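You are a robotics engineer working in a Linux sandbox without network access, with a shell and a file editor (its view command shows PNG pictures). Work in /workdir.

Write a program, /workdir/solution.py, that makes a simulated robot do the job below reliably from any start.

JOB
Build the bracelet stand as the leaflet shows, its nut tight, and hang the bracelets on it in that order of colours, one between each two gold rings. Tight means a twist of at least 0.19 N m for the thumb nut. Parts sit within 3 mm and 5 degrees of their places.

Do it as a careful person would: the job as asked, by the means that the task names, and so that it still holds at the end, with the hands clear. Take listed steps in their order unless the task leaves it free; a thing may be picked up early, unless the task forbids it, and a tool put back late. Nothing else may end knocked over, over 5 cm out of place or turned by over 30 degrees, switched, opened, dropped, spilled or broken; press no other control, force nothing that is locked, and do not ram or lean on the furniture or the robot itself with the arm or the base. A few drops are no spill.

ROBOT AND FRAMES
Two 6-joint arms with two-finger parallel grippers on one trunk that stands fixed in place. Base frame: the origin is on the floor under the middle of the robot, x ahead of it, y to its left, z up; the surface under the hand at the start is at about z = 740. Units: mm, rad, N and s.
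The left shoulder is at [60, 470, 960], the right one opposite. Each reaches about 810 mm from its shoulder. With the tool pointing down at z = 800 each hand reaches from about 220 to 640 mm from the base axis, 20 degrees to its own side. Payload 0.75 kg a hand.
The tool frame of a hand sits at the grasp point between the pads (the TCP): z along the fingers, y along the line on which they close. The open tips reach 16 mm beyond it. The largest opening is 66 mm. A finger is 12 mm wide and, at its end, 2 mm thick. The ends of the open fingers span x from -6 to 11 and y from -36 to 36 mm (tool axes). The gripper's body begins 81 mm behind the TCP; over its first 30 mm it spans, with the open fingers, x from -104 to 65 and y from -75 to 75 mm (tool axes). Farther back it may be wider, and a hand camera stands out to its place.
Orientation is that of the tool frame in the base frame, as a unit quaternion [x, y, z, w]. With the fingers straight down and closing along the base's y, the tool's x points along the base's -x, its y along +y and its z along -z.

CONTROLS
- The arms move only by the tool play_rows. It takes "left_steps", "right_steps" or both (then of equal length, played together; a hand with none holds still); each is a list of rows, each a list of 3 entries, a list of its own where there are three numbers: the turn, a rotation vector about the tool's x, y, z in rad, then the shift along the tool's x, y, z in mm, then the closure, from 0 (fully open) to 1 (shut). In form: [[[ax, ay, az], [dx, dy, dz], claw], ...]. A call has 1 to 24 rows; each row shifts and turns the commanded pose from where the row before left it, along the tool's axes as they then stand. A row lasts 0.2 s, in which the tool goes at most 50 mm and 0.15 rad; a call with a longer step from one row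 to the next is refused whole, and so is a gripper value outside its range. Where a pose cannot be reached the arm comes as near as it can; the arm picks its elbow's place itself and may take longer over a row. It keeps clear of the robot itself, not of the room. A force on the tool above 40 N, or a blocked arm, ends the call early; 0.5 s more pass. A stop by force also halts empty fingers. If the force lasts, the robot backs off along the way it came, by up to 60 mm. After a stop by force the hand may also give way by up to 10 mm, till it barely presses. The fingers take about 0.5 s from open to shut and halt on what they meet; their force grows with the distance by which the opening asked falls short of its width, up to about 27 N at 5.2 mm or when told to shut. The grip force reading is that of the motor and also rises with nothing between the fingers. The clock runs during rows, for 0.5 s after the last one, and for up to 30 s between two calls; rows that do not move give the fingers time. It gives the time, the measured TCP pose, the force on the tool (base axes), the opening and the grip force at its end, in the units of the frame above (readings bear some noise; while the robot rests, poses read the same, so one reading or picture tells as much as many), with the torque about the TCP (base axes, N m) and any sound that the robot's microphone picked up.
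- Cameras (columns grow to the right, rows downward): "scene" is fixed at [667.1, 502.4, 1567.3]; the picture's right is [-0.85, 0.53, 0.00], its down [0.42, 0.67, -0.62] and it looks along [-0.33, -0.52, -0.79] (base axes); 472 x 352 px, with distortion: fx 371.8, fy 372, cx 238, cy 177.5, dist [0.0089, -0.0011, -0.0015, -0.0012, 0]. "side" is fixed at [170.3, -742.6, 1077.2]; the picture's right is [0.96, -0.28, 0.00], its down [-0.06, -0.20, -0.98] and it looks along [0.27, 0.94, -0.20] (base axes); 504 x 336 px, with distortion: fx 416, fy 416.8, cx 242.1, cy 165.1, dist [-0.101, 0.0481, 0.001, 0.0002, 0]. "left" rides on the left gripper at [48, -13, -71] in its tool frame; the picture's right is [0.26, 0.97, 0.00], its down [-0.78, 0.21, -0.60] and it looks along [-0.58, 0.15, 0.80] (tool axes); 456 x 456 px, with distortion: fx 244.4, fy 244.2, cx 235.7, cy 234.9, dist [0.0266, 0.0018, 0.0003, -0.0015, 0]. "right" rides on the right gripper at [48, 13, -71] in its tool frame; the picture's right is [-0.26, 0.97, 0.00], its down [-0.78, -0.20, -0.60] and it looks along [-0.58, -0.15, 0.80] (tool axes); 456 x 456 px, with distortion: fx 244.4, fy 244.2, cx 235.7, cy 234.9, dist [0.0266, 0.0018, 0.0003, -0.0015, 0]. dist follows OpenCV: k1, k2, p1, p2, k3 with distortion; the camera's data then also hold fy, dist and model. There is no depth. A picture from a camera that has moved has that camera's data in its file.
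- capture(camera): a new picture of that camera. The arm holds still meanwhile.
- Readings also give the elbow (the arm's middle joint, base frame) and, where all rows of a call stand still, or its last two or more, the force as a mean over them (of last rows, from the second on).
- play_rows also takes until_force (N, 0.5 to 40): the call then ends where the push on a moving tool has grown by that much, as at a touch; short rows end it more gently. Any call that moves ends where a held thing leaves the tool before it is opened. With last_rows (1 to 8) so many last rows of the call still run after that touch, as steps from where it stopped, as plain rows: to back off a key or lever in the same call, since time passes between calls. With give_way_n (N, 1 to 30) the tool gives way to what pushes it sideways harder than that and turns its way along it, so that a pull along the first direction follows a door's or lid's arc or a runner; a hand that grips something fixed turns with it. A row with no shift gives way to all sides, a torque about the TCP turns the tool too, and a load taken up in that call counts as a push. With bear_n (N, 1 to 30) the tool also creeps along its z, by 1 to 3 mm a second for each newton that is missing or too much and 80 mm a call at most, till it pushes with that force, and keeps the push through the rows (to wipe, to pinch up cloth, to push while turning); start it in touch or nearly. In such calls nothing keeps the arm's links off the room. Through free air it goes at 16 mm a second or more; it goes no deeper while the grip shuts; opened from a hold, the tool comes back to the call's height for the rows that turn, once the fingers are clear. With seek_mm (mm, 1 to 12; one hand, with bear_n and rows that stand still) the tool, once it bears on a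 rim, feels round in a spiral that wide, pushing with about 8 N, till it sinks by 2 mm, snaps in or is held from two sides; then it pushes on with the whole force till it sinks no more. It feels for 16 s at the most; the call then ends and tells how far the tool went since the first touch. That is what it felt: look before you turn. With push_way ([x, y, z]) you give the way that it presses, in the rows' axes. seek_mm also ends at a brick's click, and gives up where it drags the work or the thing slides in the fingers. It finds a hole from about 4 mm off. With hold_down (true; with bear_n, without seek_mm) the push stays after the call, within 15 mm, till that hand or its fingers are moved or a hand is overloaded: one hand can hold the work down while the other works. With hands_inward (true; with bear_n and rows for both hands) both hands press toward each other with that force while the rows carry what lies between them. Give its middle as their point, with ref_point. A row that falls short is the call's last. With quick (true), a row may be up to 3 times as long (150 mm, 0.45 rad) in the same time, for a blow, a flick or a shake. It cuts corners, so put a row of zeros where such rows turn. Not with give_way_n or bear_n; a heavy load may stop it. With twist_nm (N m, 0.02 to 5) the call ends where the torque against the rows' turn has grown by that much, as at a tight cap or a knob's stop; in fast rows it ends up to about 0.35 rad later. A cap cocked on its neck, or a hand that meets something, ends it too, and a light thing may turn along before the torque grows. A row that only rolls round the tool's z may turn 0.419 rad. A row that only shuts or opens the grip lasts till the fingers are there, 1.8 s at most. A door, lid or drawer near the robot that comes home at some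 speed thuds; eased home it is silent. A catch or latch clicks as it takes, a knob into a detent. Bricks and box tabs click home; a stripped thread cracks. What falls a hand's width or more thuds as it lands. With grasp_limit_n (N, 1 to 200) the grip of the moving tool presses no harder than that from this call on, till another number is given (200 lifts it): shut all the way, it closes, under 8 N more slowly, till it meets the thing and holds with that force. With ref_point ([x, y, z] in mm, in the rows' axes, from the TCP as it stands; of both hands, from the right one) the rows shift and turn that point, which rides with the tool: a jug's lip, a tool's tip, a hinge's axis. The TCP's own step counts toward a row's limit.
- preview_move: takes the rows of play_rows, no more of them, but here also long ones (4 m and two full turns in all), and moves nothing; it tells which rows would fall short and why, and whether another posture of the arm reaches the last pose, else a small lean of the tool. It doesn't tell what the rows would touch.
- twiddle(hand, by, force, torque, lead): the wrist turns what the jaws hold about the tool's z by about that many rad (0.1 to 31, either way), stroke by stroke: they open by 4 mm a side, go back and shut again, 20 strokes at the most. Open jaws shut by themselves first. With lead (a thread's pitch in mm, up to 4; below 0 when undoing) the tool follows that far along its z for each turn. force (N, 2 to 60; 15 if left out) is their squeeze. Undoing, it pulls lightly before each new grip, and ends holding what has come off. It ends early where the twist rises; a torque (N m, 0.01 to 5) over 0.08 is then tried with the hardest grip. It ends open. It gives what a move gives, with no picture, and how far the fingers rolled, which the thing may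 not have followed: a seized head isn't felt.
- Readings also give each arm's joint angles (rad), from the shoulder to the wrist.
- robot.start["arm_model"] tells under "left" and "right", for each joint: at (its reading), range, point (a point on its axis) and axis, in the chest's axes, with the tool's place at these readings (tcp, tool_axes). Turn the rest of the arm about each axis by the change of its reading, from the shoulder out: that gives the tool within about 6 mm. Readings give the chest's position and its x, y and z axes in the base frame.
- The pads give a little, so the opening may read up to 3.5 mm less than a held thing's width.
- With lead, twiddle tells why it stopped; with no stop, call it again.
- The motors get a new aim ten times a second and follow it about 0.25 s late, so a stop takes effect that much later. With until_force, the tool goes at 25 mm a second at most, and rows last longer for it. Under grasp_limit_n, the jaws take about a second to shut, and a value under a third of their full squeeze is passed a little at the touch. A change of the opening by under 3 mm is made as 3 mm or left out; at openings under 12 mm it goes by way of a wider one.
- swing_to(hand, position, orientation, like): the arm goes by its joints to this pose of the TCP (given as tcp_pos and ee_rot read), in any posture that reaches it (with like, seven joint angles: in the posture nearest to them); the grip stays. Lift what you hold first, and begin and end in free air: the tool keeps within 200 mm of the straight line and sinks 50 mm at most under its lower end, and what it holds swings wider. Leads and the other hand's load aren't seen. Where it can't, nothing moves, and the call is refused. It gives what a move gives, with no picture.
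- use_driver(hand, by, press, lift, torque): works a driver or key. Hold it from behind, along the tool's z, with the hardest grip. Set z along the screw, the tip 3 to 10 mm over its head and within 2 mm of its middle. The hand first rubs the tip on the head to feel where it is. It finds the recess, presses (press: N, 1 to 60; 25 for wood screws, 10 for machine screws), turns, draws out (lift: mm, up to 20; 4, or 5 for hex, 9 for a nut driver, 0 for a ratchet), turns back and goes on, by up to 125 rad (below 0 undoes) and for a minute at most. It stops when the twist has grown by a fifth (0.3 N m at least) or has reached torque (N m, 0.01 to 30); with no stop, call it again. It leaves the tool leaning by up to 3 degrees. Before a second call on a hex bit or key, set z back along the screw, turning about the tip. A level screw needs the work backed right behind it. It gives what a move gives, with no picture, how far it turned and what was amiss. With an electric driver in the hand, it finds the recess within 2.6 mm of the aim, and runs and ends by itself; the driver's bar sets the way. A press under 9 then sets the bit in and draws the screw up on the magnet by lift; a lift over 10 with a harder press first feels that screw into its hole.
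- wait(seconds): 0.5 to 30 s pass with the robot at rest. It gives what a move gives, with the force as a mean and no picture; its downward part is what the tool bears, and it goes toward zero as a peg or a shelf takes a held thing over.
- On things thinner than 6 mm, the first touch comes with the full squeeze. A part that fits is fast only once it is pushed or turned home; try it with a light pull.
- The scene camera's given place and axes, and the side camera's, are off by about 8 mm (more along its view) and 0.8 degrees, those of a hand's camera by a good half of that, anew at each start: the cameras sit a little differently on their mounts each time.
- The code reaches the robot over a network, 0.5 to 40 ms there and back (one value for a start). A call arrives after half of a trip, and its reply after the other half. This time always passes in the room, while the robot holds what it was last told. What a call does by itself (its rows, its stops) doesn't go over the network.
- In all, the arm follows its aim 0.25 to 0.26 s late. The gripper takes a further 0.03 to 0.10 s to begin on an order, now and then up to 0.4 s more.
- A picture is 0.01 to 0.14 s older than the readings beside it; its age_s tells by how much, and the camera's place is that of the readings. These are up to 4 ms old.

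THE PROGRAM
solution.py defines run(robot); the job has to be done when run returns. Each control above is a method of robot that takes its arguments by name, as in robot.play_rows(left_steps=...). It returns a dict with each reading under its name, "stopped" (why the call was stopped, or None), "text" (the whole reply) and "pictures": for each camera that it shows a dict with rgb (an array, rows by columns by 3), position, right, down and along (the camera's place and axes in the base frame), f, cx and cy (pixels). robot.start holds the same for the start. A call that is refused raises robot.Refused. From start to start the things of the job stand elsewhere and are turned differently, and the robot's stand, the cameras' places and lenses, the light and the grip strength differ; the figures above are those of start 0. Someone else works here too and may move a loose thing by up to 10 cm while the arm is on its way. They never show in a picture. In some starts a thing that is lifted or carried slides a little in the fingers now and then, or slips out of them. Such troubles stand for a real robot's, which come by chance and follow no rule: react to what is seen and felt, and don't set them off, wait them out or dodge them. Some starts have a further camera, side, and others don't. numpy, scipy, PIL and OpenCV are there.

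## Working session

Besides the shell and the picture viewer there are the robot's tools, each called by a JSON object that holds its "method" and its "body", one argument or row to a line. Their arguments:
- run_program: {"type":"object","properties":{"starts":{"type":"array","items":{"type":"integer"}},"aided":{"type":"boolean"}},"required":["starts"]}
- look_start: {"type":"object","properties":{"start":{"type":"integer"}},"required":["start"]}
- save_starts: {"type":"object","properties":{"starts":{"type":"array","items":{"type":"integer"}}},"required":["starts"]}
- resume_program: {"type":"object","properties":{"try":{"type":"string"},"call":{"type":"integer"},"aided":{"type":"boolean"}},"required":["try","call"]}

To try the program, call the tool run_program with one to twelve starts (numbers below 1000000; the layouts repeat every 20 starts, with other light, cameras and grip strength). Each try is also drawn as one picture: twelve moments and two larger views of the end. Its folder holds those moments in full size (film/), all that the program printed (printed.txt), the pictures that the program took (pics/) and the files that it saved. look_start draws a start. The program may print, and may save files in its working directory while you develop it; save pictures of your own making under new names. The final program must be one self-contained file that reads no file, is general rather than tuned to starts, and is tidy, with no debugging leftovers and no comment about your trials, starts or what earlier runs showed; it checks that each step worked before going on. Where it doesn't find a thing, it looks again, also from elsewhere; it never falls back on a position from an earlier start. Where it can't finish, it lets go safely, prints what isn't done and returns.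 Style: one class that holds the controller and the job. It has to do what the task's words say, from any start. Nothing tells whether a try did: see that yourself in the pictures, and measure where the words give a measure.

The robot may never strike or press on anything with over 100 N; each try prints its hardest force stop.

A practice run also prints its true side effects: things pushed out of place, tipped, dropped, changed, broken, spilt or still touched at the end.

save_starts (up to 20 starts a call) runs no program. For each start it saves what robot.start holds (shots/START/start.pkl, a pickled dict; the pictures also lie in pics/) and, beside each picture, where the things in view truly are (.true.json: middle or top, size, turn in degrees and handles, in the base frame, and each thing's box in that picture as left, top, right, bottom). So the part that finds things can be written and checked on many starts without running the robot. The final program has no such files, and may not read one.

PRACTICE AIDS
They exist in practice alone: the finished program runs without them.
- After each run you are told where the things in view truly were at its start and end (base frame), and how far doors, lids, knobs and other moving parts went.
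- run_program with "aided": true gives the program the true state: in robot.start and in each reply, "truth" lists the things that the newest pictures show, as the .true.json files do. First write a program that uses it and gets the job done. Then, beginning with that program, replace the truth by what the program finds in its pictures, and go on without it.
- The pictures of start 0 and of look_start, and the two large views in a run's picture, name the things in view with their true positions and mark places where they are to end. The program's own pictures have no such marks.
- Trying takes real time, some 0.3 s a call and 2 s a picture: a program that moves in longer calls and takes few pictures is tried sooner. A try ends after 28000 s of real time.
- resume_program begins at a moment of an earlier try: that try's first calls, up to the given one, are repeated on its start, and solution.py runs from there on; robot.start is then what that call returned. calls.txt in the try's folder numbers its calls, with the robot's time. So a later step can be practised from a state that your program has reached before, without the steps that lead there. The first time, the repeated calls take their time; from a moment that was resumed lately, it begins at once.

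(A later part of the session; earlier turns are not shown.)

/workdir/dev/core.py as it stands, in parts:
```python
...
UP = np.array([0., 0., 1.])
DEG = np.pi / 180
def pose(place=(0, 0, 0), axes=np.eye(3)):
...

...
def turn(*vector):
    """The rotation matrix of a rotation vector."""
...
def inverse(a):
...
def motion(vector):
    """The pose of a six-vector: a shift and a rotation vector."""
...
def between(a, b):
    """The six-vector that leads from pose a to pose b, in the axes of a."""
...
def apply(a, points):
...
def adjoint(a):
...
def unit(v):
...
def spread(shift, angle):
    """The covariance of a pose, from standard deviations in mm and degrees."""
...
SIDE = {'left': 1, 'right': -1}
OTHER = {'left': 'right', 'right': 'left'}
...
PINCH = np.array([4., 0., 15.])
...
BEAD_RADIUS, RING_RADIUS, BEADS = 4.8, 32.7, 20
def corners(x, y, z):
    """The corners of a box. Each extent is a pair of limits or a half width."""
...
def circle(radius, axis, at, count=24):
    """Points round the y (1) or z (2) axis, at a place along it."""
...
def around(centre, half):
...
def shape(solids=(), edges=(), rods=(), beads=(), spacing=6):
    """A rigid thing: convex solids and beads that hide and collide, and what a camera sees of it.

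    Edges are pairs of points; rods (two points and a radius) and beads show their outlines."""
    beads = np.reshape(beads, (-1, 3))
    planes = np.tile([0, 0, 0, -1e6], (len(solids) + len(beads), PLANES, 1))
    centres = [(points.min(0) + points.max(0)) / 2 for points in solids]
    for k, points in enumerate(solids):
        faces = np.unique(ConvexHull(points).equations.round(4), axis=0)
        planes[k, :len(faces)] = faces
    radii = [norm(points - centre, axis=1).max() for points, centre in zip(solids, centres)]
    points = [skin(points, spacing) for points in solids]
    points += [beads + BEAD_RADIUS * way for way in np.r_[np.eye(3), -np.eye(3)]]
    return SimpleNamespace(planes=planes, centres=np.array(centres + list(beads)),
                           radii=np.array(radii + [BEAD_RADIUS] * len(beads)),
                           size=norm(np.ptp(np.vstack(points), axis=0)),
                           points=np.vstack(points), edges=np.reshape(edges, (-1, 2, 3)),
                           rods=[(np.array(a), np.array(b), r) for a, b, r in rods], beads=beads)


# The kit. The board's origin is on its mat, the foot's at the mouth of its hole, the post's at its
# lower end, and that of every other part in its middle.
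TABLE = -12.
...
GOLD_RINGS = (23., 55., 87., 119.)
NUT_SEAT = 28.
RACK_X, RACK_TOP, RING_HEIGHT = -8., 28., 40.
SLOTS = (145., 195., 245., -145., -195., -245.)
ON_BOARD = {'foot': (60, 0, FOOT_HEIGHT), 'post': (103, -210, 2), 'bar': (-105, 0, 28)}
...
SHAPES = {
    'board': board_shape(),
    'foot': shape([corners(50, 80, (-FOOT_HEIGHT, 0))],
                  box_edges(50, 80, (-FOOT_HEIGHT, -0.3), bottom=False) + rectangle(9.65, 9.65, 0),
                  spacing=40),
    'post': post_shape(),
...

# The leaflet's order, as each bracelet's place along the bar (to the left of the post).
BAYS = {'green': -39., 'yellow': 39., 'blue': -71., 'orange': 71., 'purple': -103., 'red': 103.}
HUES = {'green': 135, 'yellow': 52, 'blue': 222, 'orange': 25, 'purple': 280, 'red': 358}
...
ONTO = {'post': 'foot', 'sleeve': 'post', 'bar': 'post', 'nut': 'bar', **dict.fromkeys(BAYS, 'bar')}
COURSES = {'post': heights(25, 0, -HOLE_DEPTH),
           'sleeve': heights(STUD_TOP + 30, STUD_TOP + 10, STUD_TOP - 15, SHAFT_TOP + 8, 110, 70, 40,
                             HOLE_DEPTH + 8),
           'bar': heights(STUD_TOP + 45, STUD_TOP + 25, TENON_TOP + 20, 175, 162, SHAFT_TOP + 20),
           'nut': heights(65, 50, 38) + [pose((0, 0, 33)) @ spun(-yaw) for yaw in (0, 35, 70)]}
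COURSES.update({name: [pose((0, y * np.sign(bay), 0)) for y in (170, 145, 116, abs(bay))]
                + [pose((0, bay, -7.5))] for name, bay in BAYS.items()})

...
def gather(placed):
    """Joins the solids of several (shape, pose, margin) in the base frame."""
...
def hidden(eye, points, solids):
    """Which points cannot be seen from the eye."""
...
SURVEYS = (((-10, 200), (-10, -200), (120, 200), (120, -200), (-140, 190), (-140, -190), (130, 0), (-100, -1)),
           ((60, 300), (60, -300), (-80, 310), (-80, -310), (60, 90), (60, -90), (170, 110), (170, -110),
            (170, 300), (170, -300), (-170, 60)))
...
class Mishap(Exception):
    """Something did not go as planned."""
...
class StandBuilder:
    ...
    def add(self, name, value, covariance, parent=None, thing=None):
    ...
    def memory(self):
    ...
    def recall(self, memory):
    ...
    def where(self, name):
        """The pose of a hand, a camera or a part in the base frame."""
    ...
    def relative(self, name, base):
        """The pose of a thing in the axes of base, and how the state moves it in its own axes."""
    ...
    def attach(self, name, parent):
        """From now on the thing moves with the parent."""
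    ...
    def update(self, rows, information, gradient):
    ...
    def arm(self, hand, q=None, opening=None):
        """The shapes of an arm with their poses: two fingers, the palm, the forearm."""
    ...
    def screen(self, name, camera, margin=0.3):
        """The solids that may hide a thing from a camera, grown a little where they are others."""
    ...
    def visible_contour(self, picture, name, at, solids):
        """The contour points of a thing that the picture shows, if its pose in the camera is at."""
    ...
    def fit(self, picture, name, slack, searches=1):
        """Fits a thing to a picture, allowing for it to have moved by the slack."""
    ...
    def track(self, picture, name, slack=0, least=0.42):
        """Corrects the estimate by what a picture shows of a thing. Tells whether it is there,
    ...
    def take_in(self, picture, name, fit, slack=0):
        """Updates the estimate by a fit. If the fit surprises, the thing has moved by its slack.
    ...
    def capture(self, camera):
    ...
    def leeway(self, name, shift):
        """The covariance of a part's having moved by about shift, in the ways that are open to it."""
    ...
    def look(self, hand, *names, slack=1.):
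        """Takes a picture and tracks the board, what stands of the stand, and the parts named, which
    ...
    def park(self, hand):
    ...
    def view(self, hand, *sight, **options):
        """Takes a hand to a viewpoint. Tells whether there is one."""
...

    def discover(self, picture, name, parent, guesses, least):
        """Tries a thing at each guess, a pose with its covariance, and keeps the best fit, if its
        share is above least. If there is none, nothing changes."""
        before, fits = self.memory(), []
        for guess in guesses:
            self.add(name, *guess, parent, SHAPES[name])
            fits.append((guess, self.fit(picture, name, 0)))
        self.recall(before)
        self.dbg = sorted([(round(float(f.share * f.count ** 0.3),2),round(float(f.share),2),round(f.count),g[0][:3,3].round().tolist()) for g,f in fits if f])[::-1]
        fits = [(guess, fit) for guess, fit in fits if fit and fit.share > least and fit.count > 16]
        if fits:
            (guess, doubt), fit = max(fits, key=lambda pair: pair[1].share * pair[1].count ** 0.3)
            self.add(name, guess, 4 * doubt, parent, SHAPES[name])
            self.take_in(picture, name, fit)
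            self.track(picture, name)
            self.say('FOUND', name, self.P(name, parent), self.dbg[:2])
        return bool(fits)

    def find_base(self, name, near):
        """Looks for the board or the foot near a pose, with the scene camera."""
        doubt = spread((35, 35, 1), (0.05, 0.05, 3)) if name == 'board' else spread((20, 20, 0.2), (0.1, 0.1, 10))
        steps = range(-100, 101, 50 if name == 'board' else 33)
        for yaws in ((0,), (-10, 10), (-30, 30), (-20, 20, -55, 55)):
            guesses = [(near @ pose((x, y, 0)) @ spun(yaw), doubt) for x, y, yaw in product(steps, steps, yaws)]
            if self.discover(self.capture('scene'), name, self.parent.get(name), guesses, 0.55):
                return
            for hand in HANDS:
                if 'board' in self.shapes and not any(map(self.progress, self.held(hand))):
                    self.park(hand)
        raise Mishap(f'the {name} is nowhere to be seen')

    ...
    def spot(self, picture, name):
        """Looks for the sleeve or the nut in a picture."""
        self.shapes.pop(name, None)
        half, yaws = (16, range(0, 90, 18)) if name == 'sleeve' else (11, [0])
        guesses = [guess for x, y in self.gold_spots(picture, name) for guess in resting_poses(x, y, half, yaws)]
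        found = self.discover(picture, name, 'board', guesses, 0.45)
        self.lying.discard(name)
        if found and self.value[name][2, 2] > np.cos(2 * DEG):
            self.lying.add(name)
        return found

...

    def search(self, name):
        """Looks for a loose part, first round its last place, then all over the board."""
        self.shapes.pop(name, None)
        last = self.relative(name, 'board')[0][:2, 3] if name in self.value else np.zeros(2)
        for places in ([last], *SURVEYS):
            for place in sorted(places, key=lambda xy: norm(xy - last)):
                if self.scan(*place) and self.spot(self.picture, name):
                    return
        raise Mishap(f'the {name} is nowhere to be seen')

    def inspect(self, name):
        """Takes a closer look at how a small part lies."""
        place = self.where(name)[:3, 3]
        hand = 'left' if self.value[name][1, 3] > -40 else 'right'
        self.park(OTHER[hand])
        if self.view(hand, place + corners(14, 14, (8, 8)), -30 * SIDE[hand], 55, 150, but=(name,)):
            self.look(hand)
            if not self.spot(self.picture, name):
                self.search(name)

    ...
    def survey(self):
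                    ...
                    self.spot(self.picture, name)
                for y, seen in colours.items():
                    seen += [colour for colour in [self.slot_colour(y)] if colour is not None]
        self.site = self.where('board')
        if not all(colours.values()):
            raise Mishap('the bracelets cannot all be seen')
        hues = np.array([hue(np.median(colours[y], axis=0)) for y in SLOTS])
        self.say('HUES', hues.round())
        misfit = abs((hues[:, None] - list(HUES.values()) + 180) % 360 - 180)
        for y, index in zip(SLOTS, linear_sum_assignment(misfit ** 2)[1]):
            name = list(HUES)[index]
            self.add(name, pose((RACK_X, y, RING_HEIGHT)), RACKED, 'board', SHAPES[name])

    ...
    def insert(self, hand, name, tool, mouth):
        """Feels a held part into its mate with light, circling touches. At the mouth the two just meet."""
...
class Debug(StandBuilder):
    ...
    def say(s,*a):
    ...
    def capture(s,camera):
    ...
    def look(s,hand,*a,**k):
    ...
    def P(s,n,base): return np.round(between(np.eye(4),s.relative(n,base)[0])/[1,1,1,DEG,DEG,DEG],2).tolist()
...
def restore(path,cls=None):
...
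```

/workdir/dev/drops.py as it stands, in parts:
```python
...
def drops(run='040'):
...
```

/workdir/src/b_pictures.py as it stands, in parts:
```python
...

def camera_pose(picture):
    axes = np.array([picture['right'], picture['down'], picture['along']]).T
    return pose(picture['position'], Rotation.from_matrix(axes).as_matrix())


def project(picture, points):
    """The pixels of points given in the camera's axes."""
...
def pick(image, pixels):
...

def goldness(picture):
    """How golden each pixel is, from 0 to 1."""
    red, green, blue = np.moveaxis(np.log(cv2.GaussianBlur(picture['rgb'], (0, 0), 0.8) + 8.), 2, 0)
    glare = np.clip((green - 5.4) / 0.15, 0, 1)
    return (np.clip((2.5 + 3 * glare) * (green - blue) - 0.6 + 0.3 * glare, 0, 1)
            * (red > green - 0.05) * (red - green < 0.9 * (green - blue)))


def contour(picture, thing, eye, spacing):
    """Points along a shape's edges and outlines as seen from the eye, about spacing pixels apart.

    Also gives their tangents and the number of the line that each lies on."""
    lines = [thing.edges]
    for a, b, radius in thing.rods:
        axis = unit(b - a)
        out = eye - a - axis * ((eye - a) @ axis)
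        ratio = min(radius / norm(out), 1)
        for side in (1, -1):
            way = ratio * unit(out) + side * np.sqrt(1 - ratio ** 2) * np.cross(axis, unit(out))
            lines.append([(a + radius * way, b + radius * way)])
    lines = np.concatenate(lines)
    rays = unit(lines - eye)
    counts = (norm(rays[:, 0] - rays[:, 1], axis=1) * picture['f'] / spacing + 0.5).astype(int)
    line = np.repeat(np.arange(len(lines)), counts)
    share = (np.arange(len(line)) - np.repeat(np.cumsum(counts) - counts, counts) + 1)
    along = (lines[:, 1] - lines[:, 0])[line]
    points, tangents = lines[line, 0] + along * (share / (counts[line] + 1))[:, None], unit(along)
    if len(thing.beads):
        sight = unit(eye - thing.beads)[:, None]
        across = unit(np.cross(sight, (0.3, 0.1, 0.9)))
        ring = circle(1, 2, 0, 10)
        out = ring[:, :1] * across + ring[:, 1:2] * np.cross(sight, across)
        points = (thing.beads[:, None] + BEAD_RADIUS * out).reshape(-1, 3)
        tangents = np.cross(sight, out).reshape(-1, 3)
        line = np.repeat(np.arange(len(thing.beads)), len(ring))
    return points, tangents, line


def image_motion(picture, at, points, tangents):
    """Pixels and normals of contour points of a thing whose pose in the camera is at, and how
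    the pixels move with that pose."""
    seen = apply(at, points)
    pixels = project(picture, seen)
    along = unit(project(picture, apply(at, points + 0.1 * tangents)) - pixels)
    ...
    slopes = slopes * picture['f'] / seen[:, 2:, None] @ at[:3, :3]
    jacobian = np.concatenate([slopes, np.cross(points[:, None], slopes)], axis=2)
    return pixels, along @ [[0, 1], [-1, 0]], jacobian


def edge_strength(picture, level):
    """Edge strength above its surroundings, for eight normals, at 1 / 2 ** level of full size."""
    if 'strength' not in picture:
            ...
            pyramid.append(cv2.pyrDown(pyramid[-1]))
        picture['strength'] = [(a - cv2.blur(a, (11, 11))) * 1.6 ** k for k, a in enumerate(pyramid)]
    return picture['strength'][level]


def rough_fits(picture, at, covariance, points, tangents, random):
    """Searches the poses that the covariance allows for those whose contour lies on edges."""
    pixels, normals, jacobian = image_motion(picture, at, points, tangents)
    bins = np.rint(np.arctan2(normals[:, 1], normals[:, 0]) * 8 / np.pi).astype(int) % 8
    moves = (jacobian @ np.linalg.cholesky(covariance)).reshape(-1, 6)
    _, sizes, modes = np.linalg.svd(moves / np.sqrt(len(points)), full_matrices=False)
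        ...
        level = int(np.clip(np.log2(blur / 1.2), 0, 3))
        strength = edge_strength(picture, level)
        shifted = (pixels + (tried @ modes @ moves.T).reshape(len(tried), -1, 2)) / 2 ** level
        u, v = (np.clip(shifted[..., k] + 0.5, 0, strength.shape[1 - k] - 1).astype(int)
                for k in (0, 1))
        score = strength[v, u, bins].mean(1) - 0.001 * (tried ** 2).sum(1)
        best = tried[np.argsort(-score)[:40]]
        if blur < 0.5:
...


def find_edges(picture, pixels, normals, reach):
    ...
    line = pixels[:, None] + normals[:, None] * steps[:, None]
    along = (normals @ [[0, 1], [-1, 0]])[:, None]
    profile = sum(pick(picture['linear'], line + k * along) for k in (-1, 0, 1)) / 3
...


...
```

View /workdir/v/a.png

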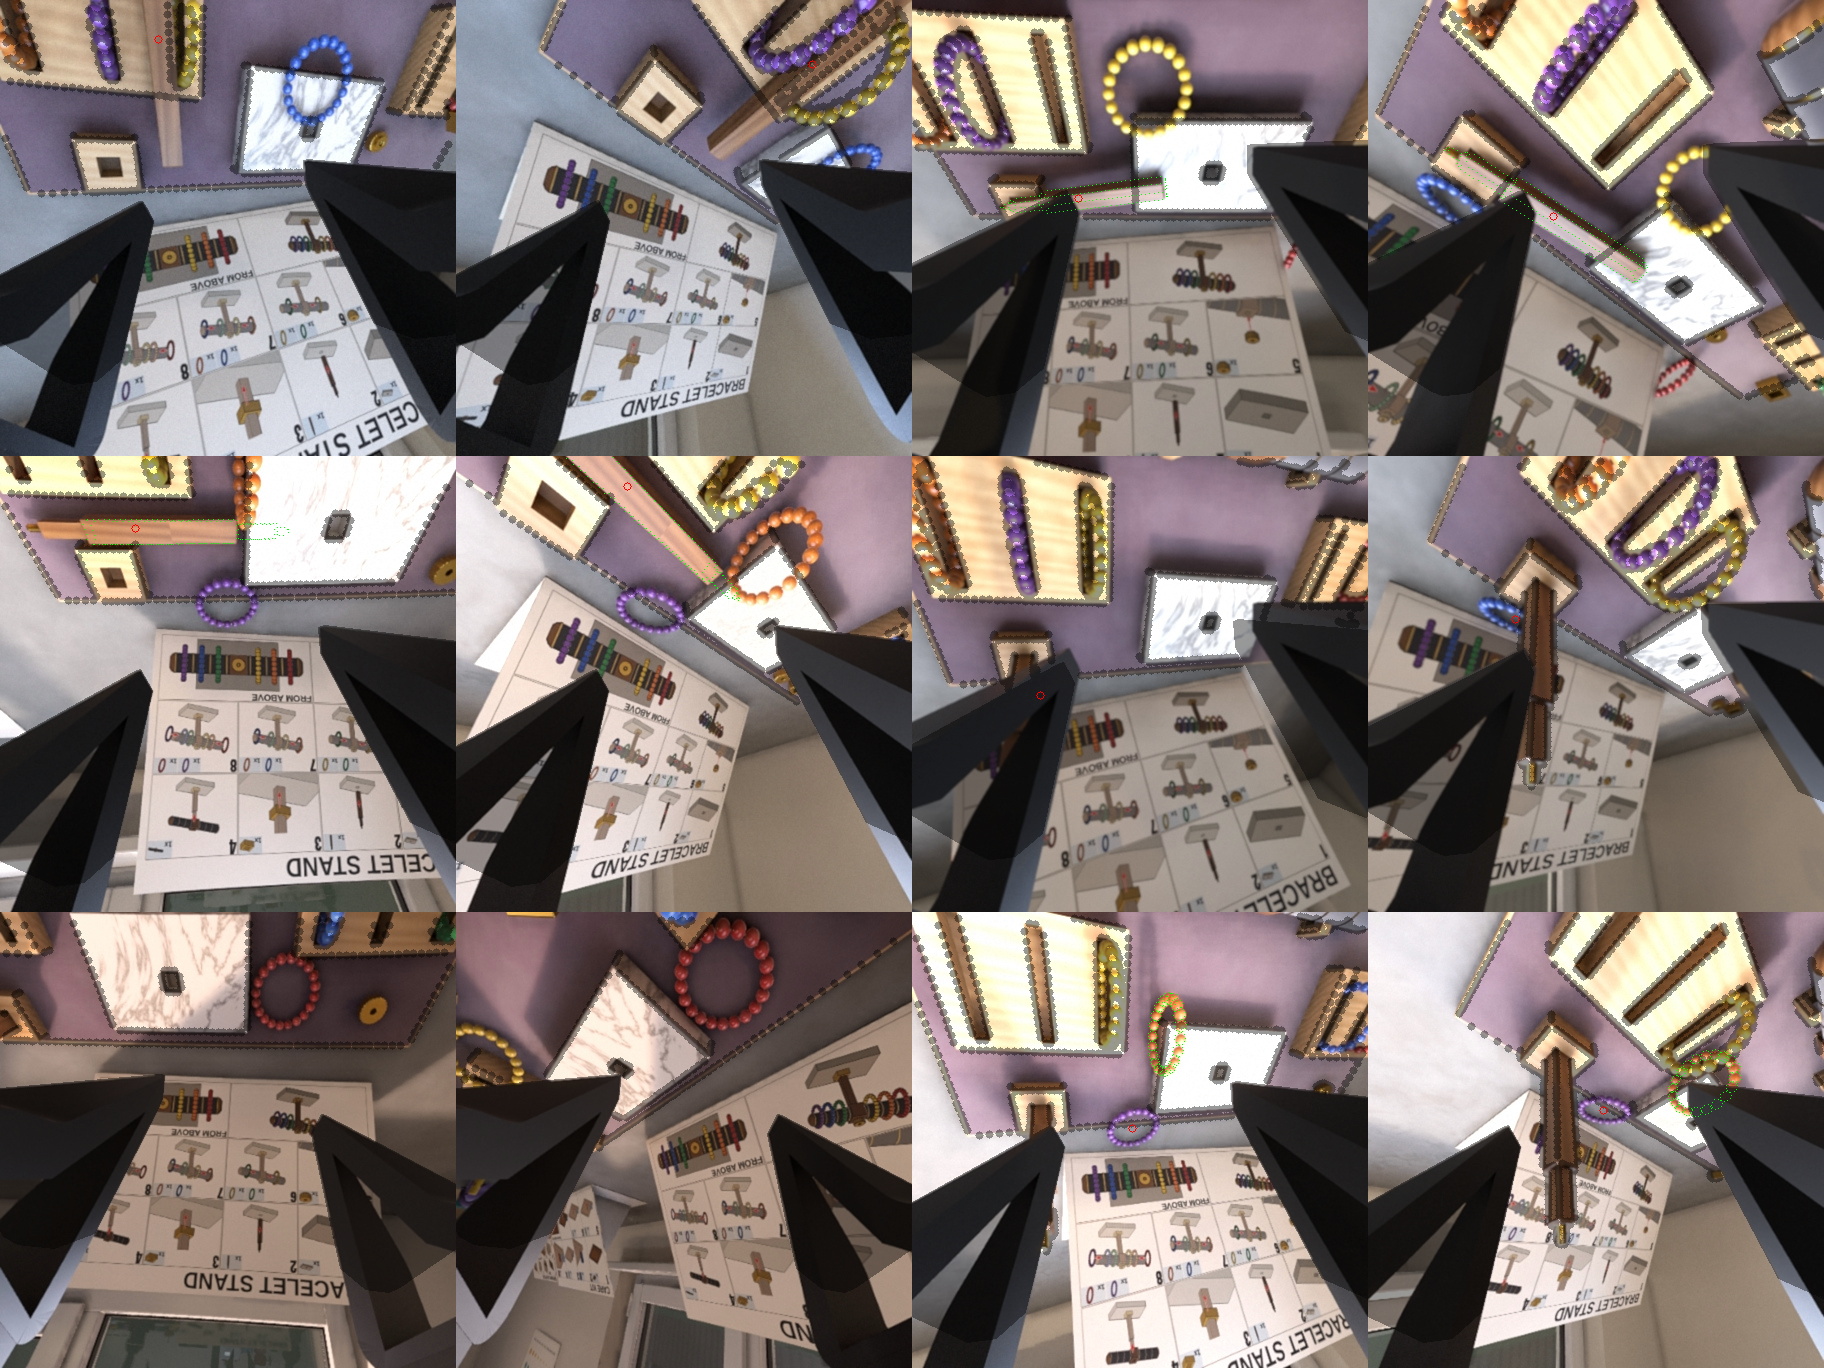

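```bash
cd /workdir; python - <<'E'
s=open('src/b_pictures.py').read()
s=s.replace('''def contour(picture, thing, eye, spacing):''','''def likeness(picture, name):
    """How well each pixel's colour suits a part, from 0 to 1."""
    if name not in HUES:
        return goldness(picture) * (name in GOLDEN)
    smooth = cv2.GaussianBlur(picture['rgb'].astype(np.float32) + 8, (0, 0), 0.8)
    hues, saturation, _ = cv2.split(cv2.cvtColor(smooth, cv2.COLOR_RGB2HSV))
    return np.clip(2 - hue_gap(hues, HUES[name]) / 10, 0, 1) * np.clip(5 * saturation - 1.5, 0, 1)


def contour(picture, thing, eye, spacing):''')
s=s.replace('''def goldness(picture):''','''def hue_gap(a, b):
    return abs((a - b + 180) % 360 - 180)


def goldness(picture):''')
s+='''

def aspects(picture, thing, ways, count=48):
    """Some points and tangents of the contour that a shape shows toward each of the ways."""
    solids, found = gather([(thing, np.eye(4), -0.35)]), []
    for eye in thing.middle + 260 * ways:
        points, tangents, _ = contour(picture, thing, eye, 2)
        seen = np.flatnonzero(~hidden(eye, points, solids))
        seen = seen[np.linspace(0, len(seen) - 1, count).astype(int)]
        found.append((points[seen] - thing.middle, tangents[seen]))
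    return np.float32(found)


def pose_rater(name, pictures, random):
    """A function that rates many poses of a part, each its axes and its middle on the board, by
    the edges and colours in several pictures. Level 0 is the sharpest."""
    thing, ways = SHAPES[name], unit(random.normal(size=(200, 3)))
    contours = aspects(pictures[0], thing, ways)
    body = np.float32(random.permutation(thing.points)[:24] - thing.middle)
    colours = [[cv2.GaussianBlur(likeness(picture, name) * picture['unknown'], (0, 0), blur)
                for blur in (0.7, 1.4, 2.8)] for picture in pictures]

    def rate_one(picture, colour, axes, middles, level):
        axes = np.float32(axes.transpose(0, 2, 1) @ picture['eye'][:3, :3])
        middles = np.float32(apply(inverse(picture['eye']), middles))[:, None]
        shown = contours[(-(axes * middles).sum(2) @ ways.T).argmax(1)]
        points, tangents = shown[:, 0] @ axes + middles, shown[:, 1] @ axes
        along = tangents[..., :2] * points[..., 2:] - points[..., :2] * tangents[..., 2:]
        edges = strength_at(picture, level, project(picture, points), along @ QUARTER_TURN)
        filled = pick(colour[level], project(picture, body @ axes + middles))
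        return np.sqrt(np.maximum(edges.mean(1) + 0.2 * filled.mean(1), 0) + 0.02)

    return lambda *poses: np.mean([rate_one(*view, *poses) for view in zip(pictures, colours)], 0)


def hunt(name, pictures, place, scatter, random):
    """Searches every way in which a part may lie round a place on the board.

    Gives the poses that suit the pictures best, and the rating of the first."""
    thing, rate, count = SHAPES[name], pose_rater(name, pictures, random), 10000
    hull = thing.points[ConvexHull(thing.points).vertices] - thing.middle
    faces, flips = Rotation.create_group('O'), Rotation.create_group('D2')
    starts = []
    for _ in range(scatter // 3):
        tilts = random.normal(size=(count, 3)) * random.uniform(0, 0.7, (count, 1)) ** 2
        axes = (Rotation.from_rotvec(UP * random.uniform(0, 2 * np.pi, (count, 1)))
                * Rotation.from_rotvec(tilts) * faces[random.integers(24, size=count)]).as_matrix()
        middles = np.c_[place + random.normal(size=(count, 2)) * scatter,
                        random.uniform(TABLE, RACK_TOP, count) - (axes[:, 2] @ hull.T).min(1)]
        best = np.argsort(-rate(axes, middles, 2))[:150]
        starts.append((axes[best], middles[best]))
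    axes, middles = map(np.concatenate, zip(*starts))
    levers = np.sqrt(hull.var(0).sum() - hull.var(0))
    for size in np.geomspace(6, 0.5, 16):
        level, count = int(np.clip(np.log2(size / 0.65), 0, 2)), len(axes)
        ratings = rate(axes, middles, level)
        for step in range(24):
            twists, shifts = random.normal(size=(2, count, 3)) * random.uniform(0, size, (count, 1))
            turns = Rotation.from_rotvec(twists / levers)
            if step % 3 == 0:
                turns = flips[random.integers(4, size=count)]
                shifts = random.normal(size=(count, 1)) * (levers == levers.min()) * thing.size / 8
            tried = axes @ turns.as_matrix(), middles + (axes * shifts[:, None]).sum(2)
            new = rate(*tried, level)
            better = (new > ratings) & (tried[1][:, 2] + (tried[0][:, 2] @ hull.T).min(1) > TABLE - 4)
            for old, changed in zip((axes, middles, ratings), (*tried, new)):
                old[better] = changed[better]
        best = np.argsort(-ratings)[:max(count * 3 // 4, 60)]
        axes, middles = axes[best], middles[best]
    return [pose(*at) @ pose(-thing.middle) for at in zip(middles, axes)], ratings.max()
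'''
s=s.replace('''def rough_fits(''','''def strength_at(picture, level, pixels, normals):
    """The strength of edges with these normals at these pixels."""
    strength = edge_strength(picture, level)
    bins = np.rint(np.arctan2(normals[..., 1], normals[..., 0]) * 8 / np.pi).astype(int) % 8
    u, v = (np.clip(pixels[..., k] / 2 ** level + 1.5, 0, strength.shape[1 - k] - 1).astype(int)
            for k in (0, 1))
    return strength[v, u, bins]


def rough_fits(''')
s=s.replace('''    bins = np.rint(np.arctan2(normals[:, 1], normals[:, 0]) * 8 / np.pi).astype(int) % 8
    moves''','''    moves''')
s=s.replace('''        strength = edge_strength(picture, level)
        shifted = (pixels + (tried @ modes @ moves.T).reshape(len(tried), -1, 2)) / 2 ** level
        u, v = (np.clip(shifted[..., k] + 0.5, 0, strength.shape[1 - k] - 1).astype(int)
                for k in (0, 1))
        score = strength[v, u, bins].mean(1) - 0.001 * (tried ** 2).sum(1)
''','''        shifted = pixels + (tried @ modes @ moves.T).reshape(len(tried), -1, 2)
        score = strength_at(picture, level, shifted, normals).mean(1) - 0.001 * (tried ** 2).sum(1)
''')
s=s.replace("""        picture['strength'] = [(a - cv2.blur(a, (11, 11))) * 1.6 ** k for k, a in enumerate(pyramid)]
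""","""        picture['strength'] = [np.pad(a - cv2.blur(a, (11, 11)), ((1, 1), (1, 1), (0, 0))) * 1.6 ** k
                               for k, a in enumerate(pyramid)]
""")
s=s.replace('''    """Edge strength above its surroundings, for eight normals, at 1 / 2 ** level of full size."""''','''    """Edge strength above its surroundings, for eight normals, at 1 / 2 ** level of full size and
    with a border of zeros."""''')
s=s.replace("along @ [[0, 1], [-1, 0]]","along @ QUARTER_TURN").replace("normals @ [[0, 1], [-1, 0]]","normals @ QUARTER_TURN")
s=s.replace("def camera_pose(picture):","QUARTER_TURN = np.float32([[0, 1], [-1, 0]])\n\n\ndef camera_pose(picture):")
open('src/b_pictures.py','w').write(s)
s=open('src/a_geometry.py').read()
s=s.replace('''    return SimpleNamespace(planes=planes, centres=np.array(centres + list(beads)),
                           radii=np.array(radii + [BEAD_RADIUS] * len(beads)),
                           size=norm(np.ptp(np.vstack(points), axis=0)),
                           points=np.vstack(points), edges''','''    points = np.vstack(points)
    return SimpleNamespace(planes=planes, centres=np.array(centres + list(beads)),
                           radii=np.array(radii + [BEAD_RADIUS] * len(beads)),
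                           size=norm(np.ptp(points, axis=0)),
                           middle=(points.min(0) + points.max(0)) / 2,
                           points=points, edges''')
s=s.replace("# The leaflet's order","GOLDEN = ('sleeve', 'nut')\n\n# The leaflet's order")
open('src/a_geometry.py','w').write(s)
s=open('src/d_find.py').read()
s=s.replace('''    def search(self, name):''','''    def unexplained(self, picture):
        """A hand camera's picture with the camera's pose on the board, and with a mask that leaves
        out the fingers and the edges of what is known."""
        camera, unknown = picture['camera'], np.ones(picture['rgb'].shape[:2], np.float32)
        for name in self.shapes:
            at = self.relative(name, camera)[0]
            points = self.visible_contour(picture, name, at, self.screen(name, camera))[0]
            for pixel in np.rint(project(picture, apply(at, points))).astype(int):
                cv2.circle(unknown, pixel, 4, 0, cv2.FILLED)
        for thing, at in self.arm(self.parent[camera])[:2]:
            points = apply(inverse(self.where(camera)) @ at, thing.points[thing.points[:, 2] > -40])
            cv2.fillConvexPoly(unknown, cv2.convexHull(np.int32(project(picture, points))), 0)
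        unknown[[0, -1]] = unknown[:, [0, -1]] = 0
        picture = dict(picture, unknown=unknown, eye=self.relative(camera, 'board')[0])
        picture.pop('strength', None)
        return picture

    def search(self, name):''')
open('src/d_find.py','w').write(s)
E
sh dev/b.sh; cat > dev/hunt.py <<'E'
import sys; sys.path.insert(0,'/workdir/dev')
from core import *
os.chdir('/workdir/v')
def load(state,pic):
    d=pickle.loads(state); b=object.__new__(Debug); b.__dict__.update(d); b.shapes={n:SHAPES[n] for n in d['names']}; b.fits=[]; b.pic=None; b.note=lambda *a:0
    return b,dict(pic)
if __name__=='__main__':
    D=pickle.load(open('/workdir/dev/drops.pkl','rb')); sel=sys.argv[1].split(','); ims=[]
    for i,(d,name,at,true,V) in enumerate(D):
        if not(name in sel or str(i) in sel or ('br' in sel and name in BAYS)): continue
        L=[load(*v) for v in V]; views=[b.unexplained(p) for b,p in L]
        if len(sys.argv)>2: name=sys.argv[2]
        t0=time.time(); poses,s=hunt(name,views,np.array(at[:2]),65,np.random.default_rng(0)); t=np.array([apply(p,SHAPES[name].middle) for p in poses])
        e=norm(t-true,axis=1); sh=[]
        for b,p in L:
            b.discover(p,name,'board',[(poses[0],spread(2,160/SHAPES[name].size))],0); sh+=[x[1:3] for x in b.dbg[:1]]
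        print(i,name,true,'err %.1f'%e[0],'s %.3f'%s,'tilt %.0f'%(np.arccos(poses[0][2,1 if name in BAYS else 2])/DEG),'first',np.flatnonzero(e<6)[:1],'n',(e<6).sum(),sh,'%.0fs'%(time.time()-t0),flush=True)
E
(python dev/hunt.py post,bar,nut > v/h1.txt & (python dev/hunt.py 4,11,31,51,2,13,14,21,27,34,36,41,47,54,61; for n in post bar nut sleeve yellow; do python dev/hunt.py 0,7,20 $n; done) > v/h2.txt; wait); cat v/h1.txt v/h2.txt
```

```text
3 nut [ 77. 126.   8.] err 2.2 s 0.617 tilt 5 first [0] n 60 [(0.59, 22), (0.53, 24)] 23s
5 post [   2. -159.   37.] err 226.5 s 0.391 tilt 91 first [] n 0 [(0.32, 15), (0.23, 10)] 22s
6 bar [-50.  -9.  34.] err 0.7 s 0.446 tilt 170 first [0] n 58 [(0.65, 115), (0.6, 117)] 22s
10 nut [69. 55. 34.] err 1.5 s 0.686 tilt 2 first [0] n 60 [(0.7, 29), (0.77, 35)] 21s
12 post [  79. -107.   92.] err 1.1 s 0.481 tilt 0 first [0] n 60 [(0.71, 74), (0.66, 83)] 24s
16 nut [ 79. 107.   8.] err 1.9 s 0.694 tilt 8 first [0] n 60 [(0.55, 16), (0.61, 28)] 20s
18 post [  88. -140.   32.] err 30.1 s 0.440 tilt 92 first [] n 0 [(0.77, 36), (0.92, 71)] 22s
19 bar [-57.  -3.  43.] err 0.4 s 0.405 tilt 39 first [0] n 47 [(0.63, 94), (0.59, 111)] 21s
23 nut [74. 48. 34.] err 1.9 s 0.659 tilt 3 first [0] n 60 [(0.47, 19), (0.72, 32)] 21s
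25 post [  90. -153.   92.] err 1.1 s 0.489 tilt 1 first [0] n 60 [(0.74, 62), (0.62, 81)] 21s
26 bar [-27. -17.  34.] err 0.6 s 0.406 tilt 82 first [0] n 26 [(0.62, 119), (0.71, 105)] 22s
30 nut [ 91. 220.   8.] err 0.7 s 0.649 tilt 9 first [0] n 60 [(0.59, 18), (0.57, 24)] 20s
32 bar [-104.    2.   28.] err 1.4 s 0.432 tilt 178 first [0] n 60 [(0.74, 127), (0.61, 108)] 21s
33 post [ 73. -68. 118.] err 0.6 s 0.479 tilt 0 first [0] n 58 [(0.73, 73), (0.81, 111)] 22s
38 post [  65. -180.    9.] err 5.4 s 0.496 tilt 92 first [0] n 24 [(0.62, 42), (0.63, 33)] 17s
39 bar [-105.   -1.   28.] err 1.1 s 0.447 tilt 179 first [0] n 57 [(0.6, 122), (0.63, 112)] 21s
43 nut [ 88. 232.   8.] err 0.6 s 0.683 tilt 7 first [0] n 60 [(0.51, 19), (0.58, 25)] 18s
45 bar [-59.  -6.  33.] err 0.9 s 0.396 tilt 11 first [0] n 44 [(0.57, 99), (0.5, 97)] 20s
46 post [155. -46.  -3.] err 5.1 s 0.467 tilt 89 first [0] n 22 [(0.37, 21), (0.29, 15)] 20s
50 nut [110. 225.   8.] err 2.9 s 0.666 tilt 6 first [0] n 60 [(0.6, 17), (0.67, 29)] 20s
52 bar [25.  2. 46.] err 1.7 s 0.401 tilt 90 first [0] n 53 [(0.6, 106), (0.52, 101)] 22s
53 post [196. -84.  -3.] err 2.2 s 0.487 tilt 92 first [0] n 15 [(0.84, 68), (0.7, 53)] 19s
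57 nut [ 85. 227.   8.] err 1.2 s 0.665 tilt 8 first [0] n 60 [(0.63, 20), (0.61, 26)] 16s
59 bar [-33.   0.  46.] err 0.5 s 0.406 tilt 90 first [0] n 58 [(0.56, 98), (0.54, 106)] 19s
62 nut [ 97. 226.   8.] err 1.9 s 0.658 tilt 5 first [0] n 60 [(0.57, 19), (0.64, 28)] 18s
64 post [ 103. -210.   94.] err 1.1 s 0.461 tilt 0 first [0] n 59 [(0.68, 60), (0.65, 77)] 17s
65 bar [-22.  -9.  34.] err 0.3 s 0.425 tilt 142 first [0] n 28 [(0.63, 113), (0.55, 97)] 20s
2 blue [ 18. -10.  31.] err 0.4 s 0.547 tilt 2 first [0] n 60 [(0.53, 99), (0.59, 86)] 22s
4 sleeve [ 35. 218.  36.] err 1.0 s 0.486 tilt 177 first [0] n 60 [(0.48, 47), (0.56, 50)] 22s
11 sleeve [-54.   1.   8.] err 2.5 s 0.598 tilt 8 first [0] n 60 [(0.73, 55), (0.83, 59)] 21s
13 blue [ 157. -203.   10.] err 73.9 s 0.326 tilt 66 first [] n 0 [(0.23, 18), (0.13, 20)] 21s
14 red [167. 137.  18.] err 0.9 s 0.507 tilt 49 first [0] n 38 [(0.67, 108), (0.64, 106)] 22s
21 orange [  15. -135.   58.] err 0.7 s 0.478 tilt 54 first [0] n 20 [(0.57, 85), (0.53, 56)] 22s
27 red [ 77. 121.   5.] err 1.8 s 0.551 tilt 1 first [0] n 60 [(0.52, 83), (0.59, 83)] 21s
31 sleeve [-51.  71.   8.] err 291.2 s 0.515 tilt 136 first [] n 0 [(0.59, 14), (0.65, 23)] 20s
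34 orange [ 20. -86.  38.] err 1.0 s 0.568 tilt 89 first [0] n 60 [(0.62, 71), (0.65, 110)] 23s
36 purple [145. -99.   2.] err 130.1 s 0.376 tilt 89 first [3] n 23 [(0.52, 87), (0.51, 52)] 21s
41 blue [  50. -118.   19.] err 1.9 s 0.557 tilt 24 first [0] n 60 [(0.53, 88), (0.57, 82)] 19s
47 green [ -2. 208.  66.] err 201.8 s 0.320 tilt 51 first [6] n 3 [(0.31, 19), (0.17, 15)] 20s
51 sleeve [ 68. 218.   8.] err 1.1 s 0.598 tilt 176 first [0] n 60 [(0.79, 46), (0.88, 61)] 20s
54 purple [  -4. -197.   40.] err 38.3 s 0.309 tilt 63 first [] n 0 [(0.11, 10), (0.31, 22)] 20s
61 yellow [26. 77. 22.] err 2.0 s 0.622 tilt 34 first [0] n 60 [(0.54, 100), (0.75, 150)] 17s
0 post [ -7. 194.  40.] err 228.5 s 0.367 tilt 30 first [] n 0 [(0.19, 11), (0.26, 18)] 20s
7 post [ -9. 144.  40.] err 252.4 s 0.423 tilt 88 first [] n 0 [(0.35, 13), (0.31, 22)] 18s
20 post [ 27. 184.  66.] err 203.8 s 0.436 tilt 90 first [] n 0 [(0.46, 19), (0.3, 13)] 17s
0 bar [ -7. 194.  40.] err 167.1 s 0.349 tilt 36 first [] n 0 [(0.26, 7), (0.14, 11)] 21s
7 bar [ -9. 144.  40.] err 128.3 s 0.339 tilt 75 first [] n 0 [(0.3, 49), (0.13, 22)] 22s
20 bar [ 27. 184.  66.] err 217.0 s 0.343 tilt 40 first [] n 0 [(0.32, 32), (0.34, 28)] 19s
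0 nut [ -7. 194.  40.] err 187.9 s 0.417 tilt 134 first [] n 0 [(0.35, 5), (0.33, 5)] 18s
7 nut [ -9. 144.  40.] err 208.5 s 0.426 tilt 135 first [] n 0 [(0.23, 3), (0.26, 4)] 16s
20 nut [ 27. 184.  66.] err 210.6 s 0.432 tilt 131 first [] n 0 [(0.27, 4), (0.24, 3)] 15s
0 sleeve [ -7. 194.  40.] err 190.0 s 0.431 tilt 47 first [] n 0 [(0.4, 12), (0.37, 12)] 17s
7 sleeve [ -9. 144.  40.] err 209.4 s 0.462 tilt 45 first [] n 0 [(0.38, 11), (0.39, 12)] 20s
20 sleeve [ 27. 184.  66.] err 165.9 s 0.468 tilt 48 first [] n 0 [(0.41, 14), (0.34, 12)] 17s
0 yellow [ -7. 194.  40.] err 162.4 s 0.319 tilt 93 first [] n 0 [(0.21, 14), (0.22, 29)] 13s
7 yellow [ -9. 144.  40.] err 225.4 s 0.313 tilt 40 first [] n 0 [(0.22, 19), (0.31, 18)] 11s
20 yellow [ 27. 184.  66.] err 0.8 s 0.414 tilt 89 first [0] n 33 [(0.56, 69), (0.68, 116)] 11s
```

```bash
cd /workdir; cat > dev/t15.py <<'E'
import sys; sys.path.insert(0,'/workdir/dev')
from core import *
os.chdir('/workdir/v')
for n in (87,88,97):
    b,pic=restore('/workdir/runs/039_start48/p%03d.pkl'%n); b.note=lambda *a:0
    v0=b.value['bar'] if n==87 else v0
    res=[]; mem=b.memory()
    for y in (-6,-3,0,3,6):
        for roll in range(-30,31,10):
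            b.add('bar',v0@pose((0,y,0),turn(0,roll*DEG,0)),b.leeway('bar',2)+spread(.5,(1,3,1)),'left',SHAPES['bar'])
            f=b.fit(pic,'bar',0); inhand=b.value['left camera']@f.pose
            res.append((round(f.share,2),round(f.count),y,roll,(between(v0,inhand)/[1,1,1,DEG,DEG,DEG]).round(1).tolist(),(between(pose(PINCH),inhand@inverse(v0)@pose(PINCH))/[1,1,1,DEG,DEG,DEG]).round(1).tolist()))
    for r in sorted(res)[::-1][:12:2]: print(n,*r)
E
python dev/t15.py
```

```text
87 0.6 182 -6 10 [6.1, -0.6, -12.1, 7.8, 13.2, 4.2] [0.1, -1.9, 7.4, 13.2, 8.9, 0.6]
87 0.57 173 0 20 [6.0, -0.7, -11.8, 7.5, 15.8, 4.3] [0.0, -2.2, 7.2, 15.8, 8.6, 0.4]
87 0.56 157 -3 20 [6.0, -0.7, -11.8, 7.2, 23.8, 4.8] [-0.1, -3.2, 6.9, 23.8, 8.7, -0.2]
87 0.51 155 3 -10 [6.0, -0.7, -11.8, 8.3, -10.1, 2.4] [-0.1, 1.2, 7.4, -10.1, 8.3, 2.4]
87 0.49 130 6 30 [5.7, 1.9, -11.3, 7.0, 29.3, 5.1] [2.6, -3.8, 6.0, 29.3, 8.6, -0.6]
87 0.36 109 -3 -10 [4.3, -3.0, -9.3, 4.5, -8.6, 0.4] [-2.6, 0.9, 7.3, -8.6, 4.0, 2.0]
88 0.65 197 0 10 [6.2, -0.5, -12.2, 8.0, 13.3, 4.4] [0.2, -1.9, 7.4, 13.3, 9.1, 0.5]
88 0.64 168 0 30 [6.2, -0.6, -12.0, 7.2, 28.9, 5.4] [0.0, -3.7, 6.6, 28.9, 9.0, -0.7]
88 0.62 163 -3 30 [6.1, -0.7, -11.9, 7.1, 28.7, 5.2] [-0.1, -3.7, 6.6, 28.7, 8.8, -0.6]
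88 0.61 187 3 20 [6.1, -0.6, -12.0, 7.7, 15.6, 4.4] [0.1, -2.2, 7.2, 15.6, 8.9, 0.4]
88 0.58 182 3 -20 [6.3, -0.5, -12.1, 8.9, -20.2, 2.0] [0.1, 2.4, 7.2, -20.2, 8.6, 3.1]
88 0.58 177 -3 0 [6.3, -0.5, -12.2, 8.5, -4.4, 3.2] [0.2, 0.4, 7.6, -4.4, 8.9, 1.9]
97 0.65 199 -3 10 [6.4, -0.6, -12.0, 7.6, 13.3, 4.5] [0.1, -1.9, 7.5, 13.3, 8.8, 0.3]
97 0.65 197 0 10 [6.3, -0.6, -12.0, 7.6, 13.3, 4.4] [0.1, -1.9, 7.5, 13.3, 8.8, 0.3]
97 0.63 164 3 30 [6.3, -0.7, -11.8, 6.9, 28.8, 5.4] [-0.1, -3.7, 6.7, 28.8, 8.7, -0.9]
97 0.57 176 6 10 [5.9, 1.9, -11.3, 7.4, 13.3, 4.2] [2.6, -1.8, 6.9, 13.3, 8.5, 0.4]
97 0.57 171 -3 0 [6.2, -0.8, -11.8, 7.7, 4.8, 3.7] [-0.1, -0.8, 7.6, 4.8, 8.5, 1.0]
97 0.56 173 0 0 [6.3, -0.7, -11.9, 7.8, 1.5, 3.5] [-0.1, -0.3, 7.7, 1.5, 8.5, 1.2]
```

```bash
cd /workdir; python - <<'E'
s=open('src/d_find.py').read()
a=s.index("    def discover(self"); b=s.index("    def find_base(")
s=s[:a]+'''    def discover(self, pictures, name, parent, guesses, least):
        """Tries a thing at each guess, a pose with its covariance, and keeps the best of those that
        most pictures show with a share above least. If there is none, nothing changes."""
        before, options = self.memory(), []
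        self.dbg = []
        for guess, doubt in guesses:
            self.add(name, guess, doubt, parent, SHAPES[name])
            fits = [(picture, self.fit(picture, name, 0)) for picture in pictures]
            fits = [(picture, fit) for picture, fit in fits if fit]
            good = [(picture, fit) for picture, fit in fits if fit.share > least and fit.count > 16]
            self.dbg.append((round(float(sum(f.share * f.count ** 0.3 for _, f in fits)), 2), [round(float(f.share), 2) for _, f in fits], guess[:3, 3].round().tolist(), guess[:3, 2].round(1).tolist()))
            if 2 * len(good) > len(pictures):
                rating = sum(fit.share * fit.count ** 0.3 for _, fit in fits)
                options.append((rating, guess, doubt, *good[0]))
        self.recall(before)
        self.dbg.sort(reverse=True)
        if options:
            _, guess, doubt, picture, fit = max(options, key=itemgetter(0))
            self.add(name, guess, 4 * doubt, parent, SHAPES[name])
            self.take_in(picture, name, fit)
            for picture in pictures:
                self.track(picture, name)
        self.say('FOUND' if options else 'NOT FOUND', name, self.P(name, parent) if options else '', self.dbg[:2])
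        return bool(options)

'''+s[b:]
s=s.replace("self.discover(self.capture('scene'), name,","self.discover([self.capture('scene')], name,")
s=s.replace("found = self.discover(picture, name,","found = self.discover([picture], name,")
a=s.index("    def unexplained(self"); b=s.index("    def inspect(")
s=s[:a]+'''    def keepsake(self, picture, label):
        """A hand camera's picture for later use. Its camera stays behind over the board, under the
        label, and a mask leaves out the fingers and the edges of what is known."""
        camera, unknown = picture['camera'], np.ones(picture['rgb'].shape[:2], np.float32)
        for name in self.shapes:
            at = self.relative(name, camera)[0]
            points = self.visible_contour(picture, name, at, self.screen(name, camera))[0]
            for pixel in np.rint(project(picture, apply(at, points))).astype(int):
                cv2.circle(unknown, pixel, 4, 0, cv2.FILLED)
        for thing, at in self.arm(self.parent[camera])[:2]:
            points = apply(inverse(self.where(camera)) @ at, thing.points[thing.points[:, 2] > -40])
            cv2.fillConvexPoly(unknown, cv2.convexHull(np.int32(project(picture, points))), 0)
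        self.add(label, np.eye(4), 0, camera)
        self.attach(label, 'board')
        kept = dict(picture, camera=label, eye=self.value[label], unknown=unknown)
        kept.pop('strength', None)
        return kept

    def look_round(self, target, distance, sights):
        """Pictures of target points on the board along several lines of sight (heading and dip)."""
        hand, pictures = 'left' if target[:, 1].mean() > 0 else 'right', []
        self.park(OTHER[hand])
        for heading, dip in sights:
            if self.view(hand, apply(self.where('board'), target), -heading * SIDE[hand], dip,
                         distance, but=self.shapes):
                self.look(hand)
                pictures.append(self.keepsake(self.picture, f'view {len(pictures)}'))
        self.park(hand)
        return pictures

    def usual_places(self, name):
        """The poses on the board at which a part is kept or mounted, as far as they are free."""
        mate = self.relative(ONTO[name], 'board')[0]
        if name not in BAYS:
            kept = [pose(ON_BOARD[name])] if name in ON_BOARD else []
            return kept + [mate @ at for at in COURSES[name][2:]]
        places = [pose((RACK_X, y, RING_HEIGHT)) for y in SLOTS]
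        places += [mate @ pose((0, y * np.sign(BAYS[name]), HANGING)) for y in range(31, 128, 8)]
        taken = [self.relative(other, 'board')[0] for other in BAYS if other in self.shapes]
        return [at for at in places if all(norm((at - other)[:3, 3]) > 14 for other in taken)]

    def glimpse(self, name, place):
        """The likeliest pose of a missing part round a place on the board, from afar, or None."""
        area = corners(around(place[0], 85), around(place[1], 100), (20, 20))
        pictures = self.look_round(area, 320, ((10, 75), (60, 55), (-5, 45)))
        if not pictures:
            return None
        poses = hunt(name, pictures, place, 65, self.random) + self.usual_places(name)
        guesses = [(at, spread(2, 160 / SHAPES[name].size)) for at in poses]
        if not self.discover(pictures, name, 'board', guesses, 0.42):
            return poses[0]
        self.shapes.pop(name)
        return self.value[name]

    def confirm(self, name, at):
        """Looks closely whether a part is near a pose on the board, and which way round."""
        thing = SHAPES[name]
        box = apply(at, corners(*zip(thing.points.min(0), thing.points.max(0))))
        pictures = self.look_round(box, 115 + 0.7 * thing.size, ((10, 65), (70, 45), (25, 25)))
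        if not pictures:
            return False
        poses = [at, hunt(name, pictures, box[:, :2].mean(0), 18, self.random)[0]]
        guesses = [(some @ turned, spread(2, 160 / thing.size))
                   for some in poses for turned in lookalikes(thing)]
        return self.discover(pictures, name, 'board', guesses, 0.48)

    def search(self, name):
        """Looks for a missing part, first round its last place, then all over the board."""
        self.shapes.pop(name, None)
        self.lying.discard(name)
        last = self.relative(name, 'board')[0][:2, 3] if name in self.value else np.zeros(2)
        for place in [last] + sorted(SURVEYS[0], key=lambda xy: norm(xy - last)):
            at = self.glimpse(name, np.array(place))
            if at is not None and self.confirm(name, at):
                return
        raise Mishap(f'the {name} is nowhere to be seen')

    def refit(self, name):
        """Searches the latest picture widely for how a part has slid or rolled in the fingers."""
        lever = adjoint(inverse(self.value[name]) @ pose(PINCH))
        slides = np.c_[np.zeros((41, 3)), np.linspace(-0.5, 0.5, 41), np.zeros((41, 2))]
        doubt = self.leeway(name, 3) + spread(1, 1)
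        guesses = [(self.value[name] @ motion(lever @ slide), doubt) for slide in slides]
        return self.discover([self.picture], name, self.parent[name], guesses, 0.45)

'''+s[b:]
s=s.replace("misfit = abs((hues[:, None] - list(HUES.values()) + 180) % 360 - 180)","misfit = hue_gap(hues[:, None], list(HUES.values()))")
open('src/d_find.py','w').write(s)

s=open('src/b_pictures.py').read()
s=s.replace('''    Gives the poses that suit the pictures best, and the rating of the first."""''','''    Gives the poses that suit the pictures, the best first."""''')
s=s.replace('''    return [pose(*at) @ pose(-thing.middle) for at in zip(middles, axes)], ratings.max()
''','''    distinct = np.sort(np.unique(np.round(middles / 12), axis=0, return_index=True)[1])
    return [pose(middles[k], axes[k]) @ pose(-thing.middle) for k in distinct]
''')
open('src/b_pictures.py','w').write(s)

s=open('src/a_geometry.py').read()
s=s.replace("NUT_SEAT = 28.\n","NUT_SEAT, HANGING = 28., -7.5\n").replace("[pose((0, bay, -7.5))]","[pose((0, bay, HANGING))]")
s=s.replace('''# The kit. The board's''','''def lookalikes(thing):
    """The turns about a shape's middle that leave its bounding box as it is."""
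    extent = np.ptp(thing.points, axis=0)
    return [pose(thing.middle, axes) @ pose(-thing.middle)
            for axes in Rotation.create_group('O').as_matrix()
            if np.allclose(abs(axes) @ extent, extent, atol=1)]


# The kit. The board's''')
open('src/a_geometry.py','w').write(s)
E
sh dev/b.sh
cat > dev/t15.py <<'E'
import sys; sys.path.insert(0,'/workdir/dev')
from core import *
os.chdir('/workdir/v')
for n in (86,87,88,91,97,150,200):
    b,pic=restore('/workdir/runs/039_start48/p%03d.pkl'%n); b.note=lambda *a:0; b.capture=lambda c:pic
    if pic['camera'][0]!='l': continue
    v0=b.value['bar'] if n<=87 else v0
    b.look('left','bar',slack=3); t=time.time(); b.refit('bar')
    print(n,(between(v0,b.value['bar'])/[1,1,1,DEG,DEG,DEG]).round(1),[x[:2] for x in b.dbg[:6]],time.time()-t)
E
python dev/t15.py
```

```text
86 [ 0.3  0.7  0.5  0.   0.3 -0. ] [(3.11, [0.64]), (3.07, [0.63]), (3.06, [0.63]), (3.06, [0.63]), (3.05, [0.63]), (3.05, [0.63])] 3.7226998805999756
87 [  6.1  -0.3 -12.    7.9  13.3   4.3] [(3.02, [0.63]), (3.01, [0.62]), (3.01, [0.62]), (3.01, [0.62]), (3.01, [0.62]), (3.01, [0.62])] 4.708869457244873
88 [  6.2  -0.4 -12.2   8.   13.3   4.5] [(3.36, [0.68]), (3.36, [0.68]), (3.36, [0.68]), (3.36, [0.68]), (3.35, [0.68]), (3.34, [0.68])] 4.350034475326538
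91 [  6.4  -0.4 -12.3   8.2  13.4   4.7] [(3.28, [0.67]), (3.28, [0.67]), (3.28, [0.67]), (3.28, [0.67]), (3.28, [0.67]), (3.28, [0.67])] 4.808881759643555
97 [  6.4  -0.5 -12.    7.7  13.4   4.5] [(3.38, [0.68]), (3.37, [0.68]), (3.37, [0.68]), (3.37, [0.68]), (3.36, [0.68]), (3.34, [0.68])] 4.7435219287872314
200 [ 2.5 -1.1 -3.5 -3.6 12.9 -2.3] [(3.46, [0.68]), (3.43, [0.68]), (3.42, [0.68]), (3.42, [0.68]), (3.41, [0.68]), (3.41, [0.68])] 4.82960319519043
```

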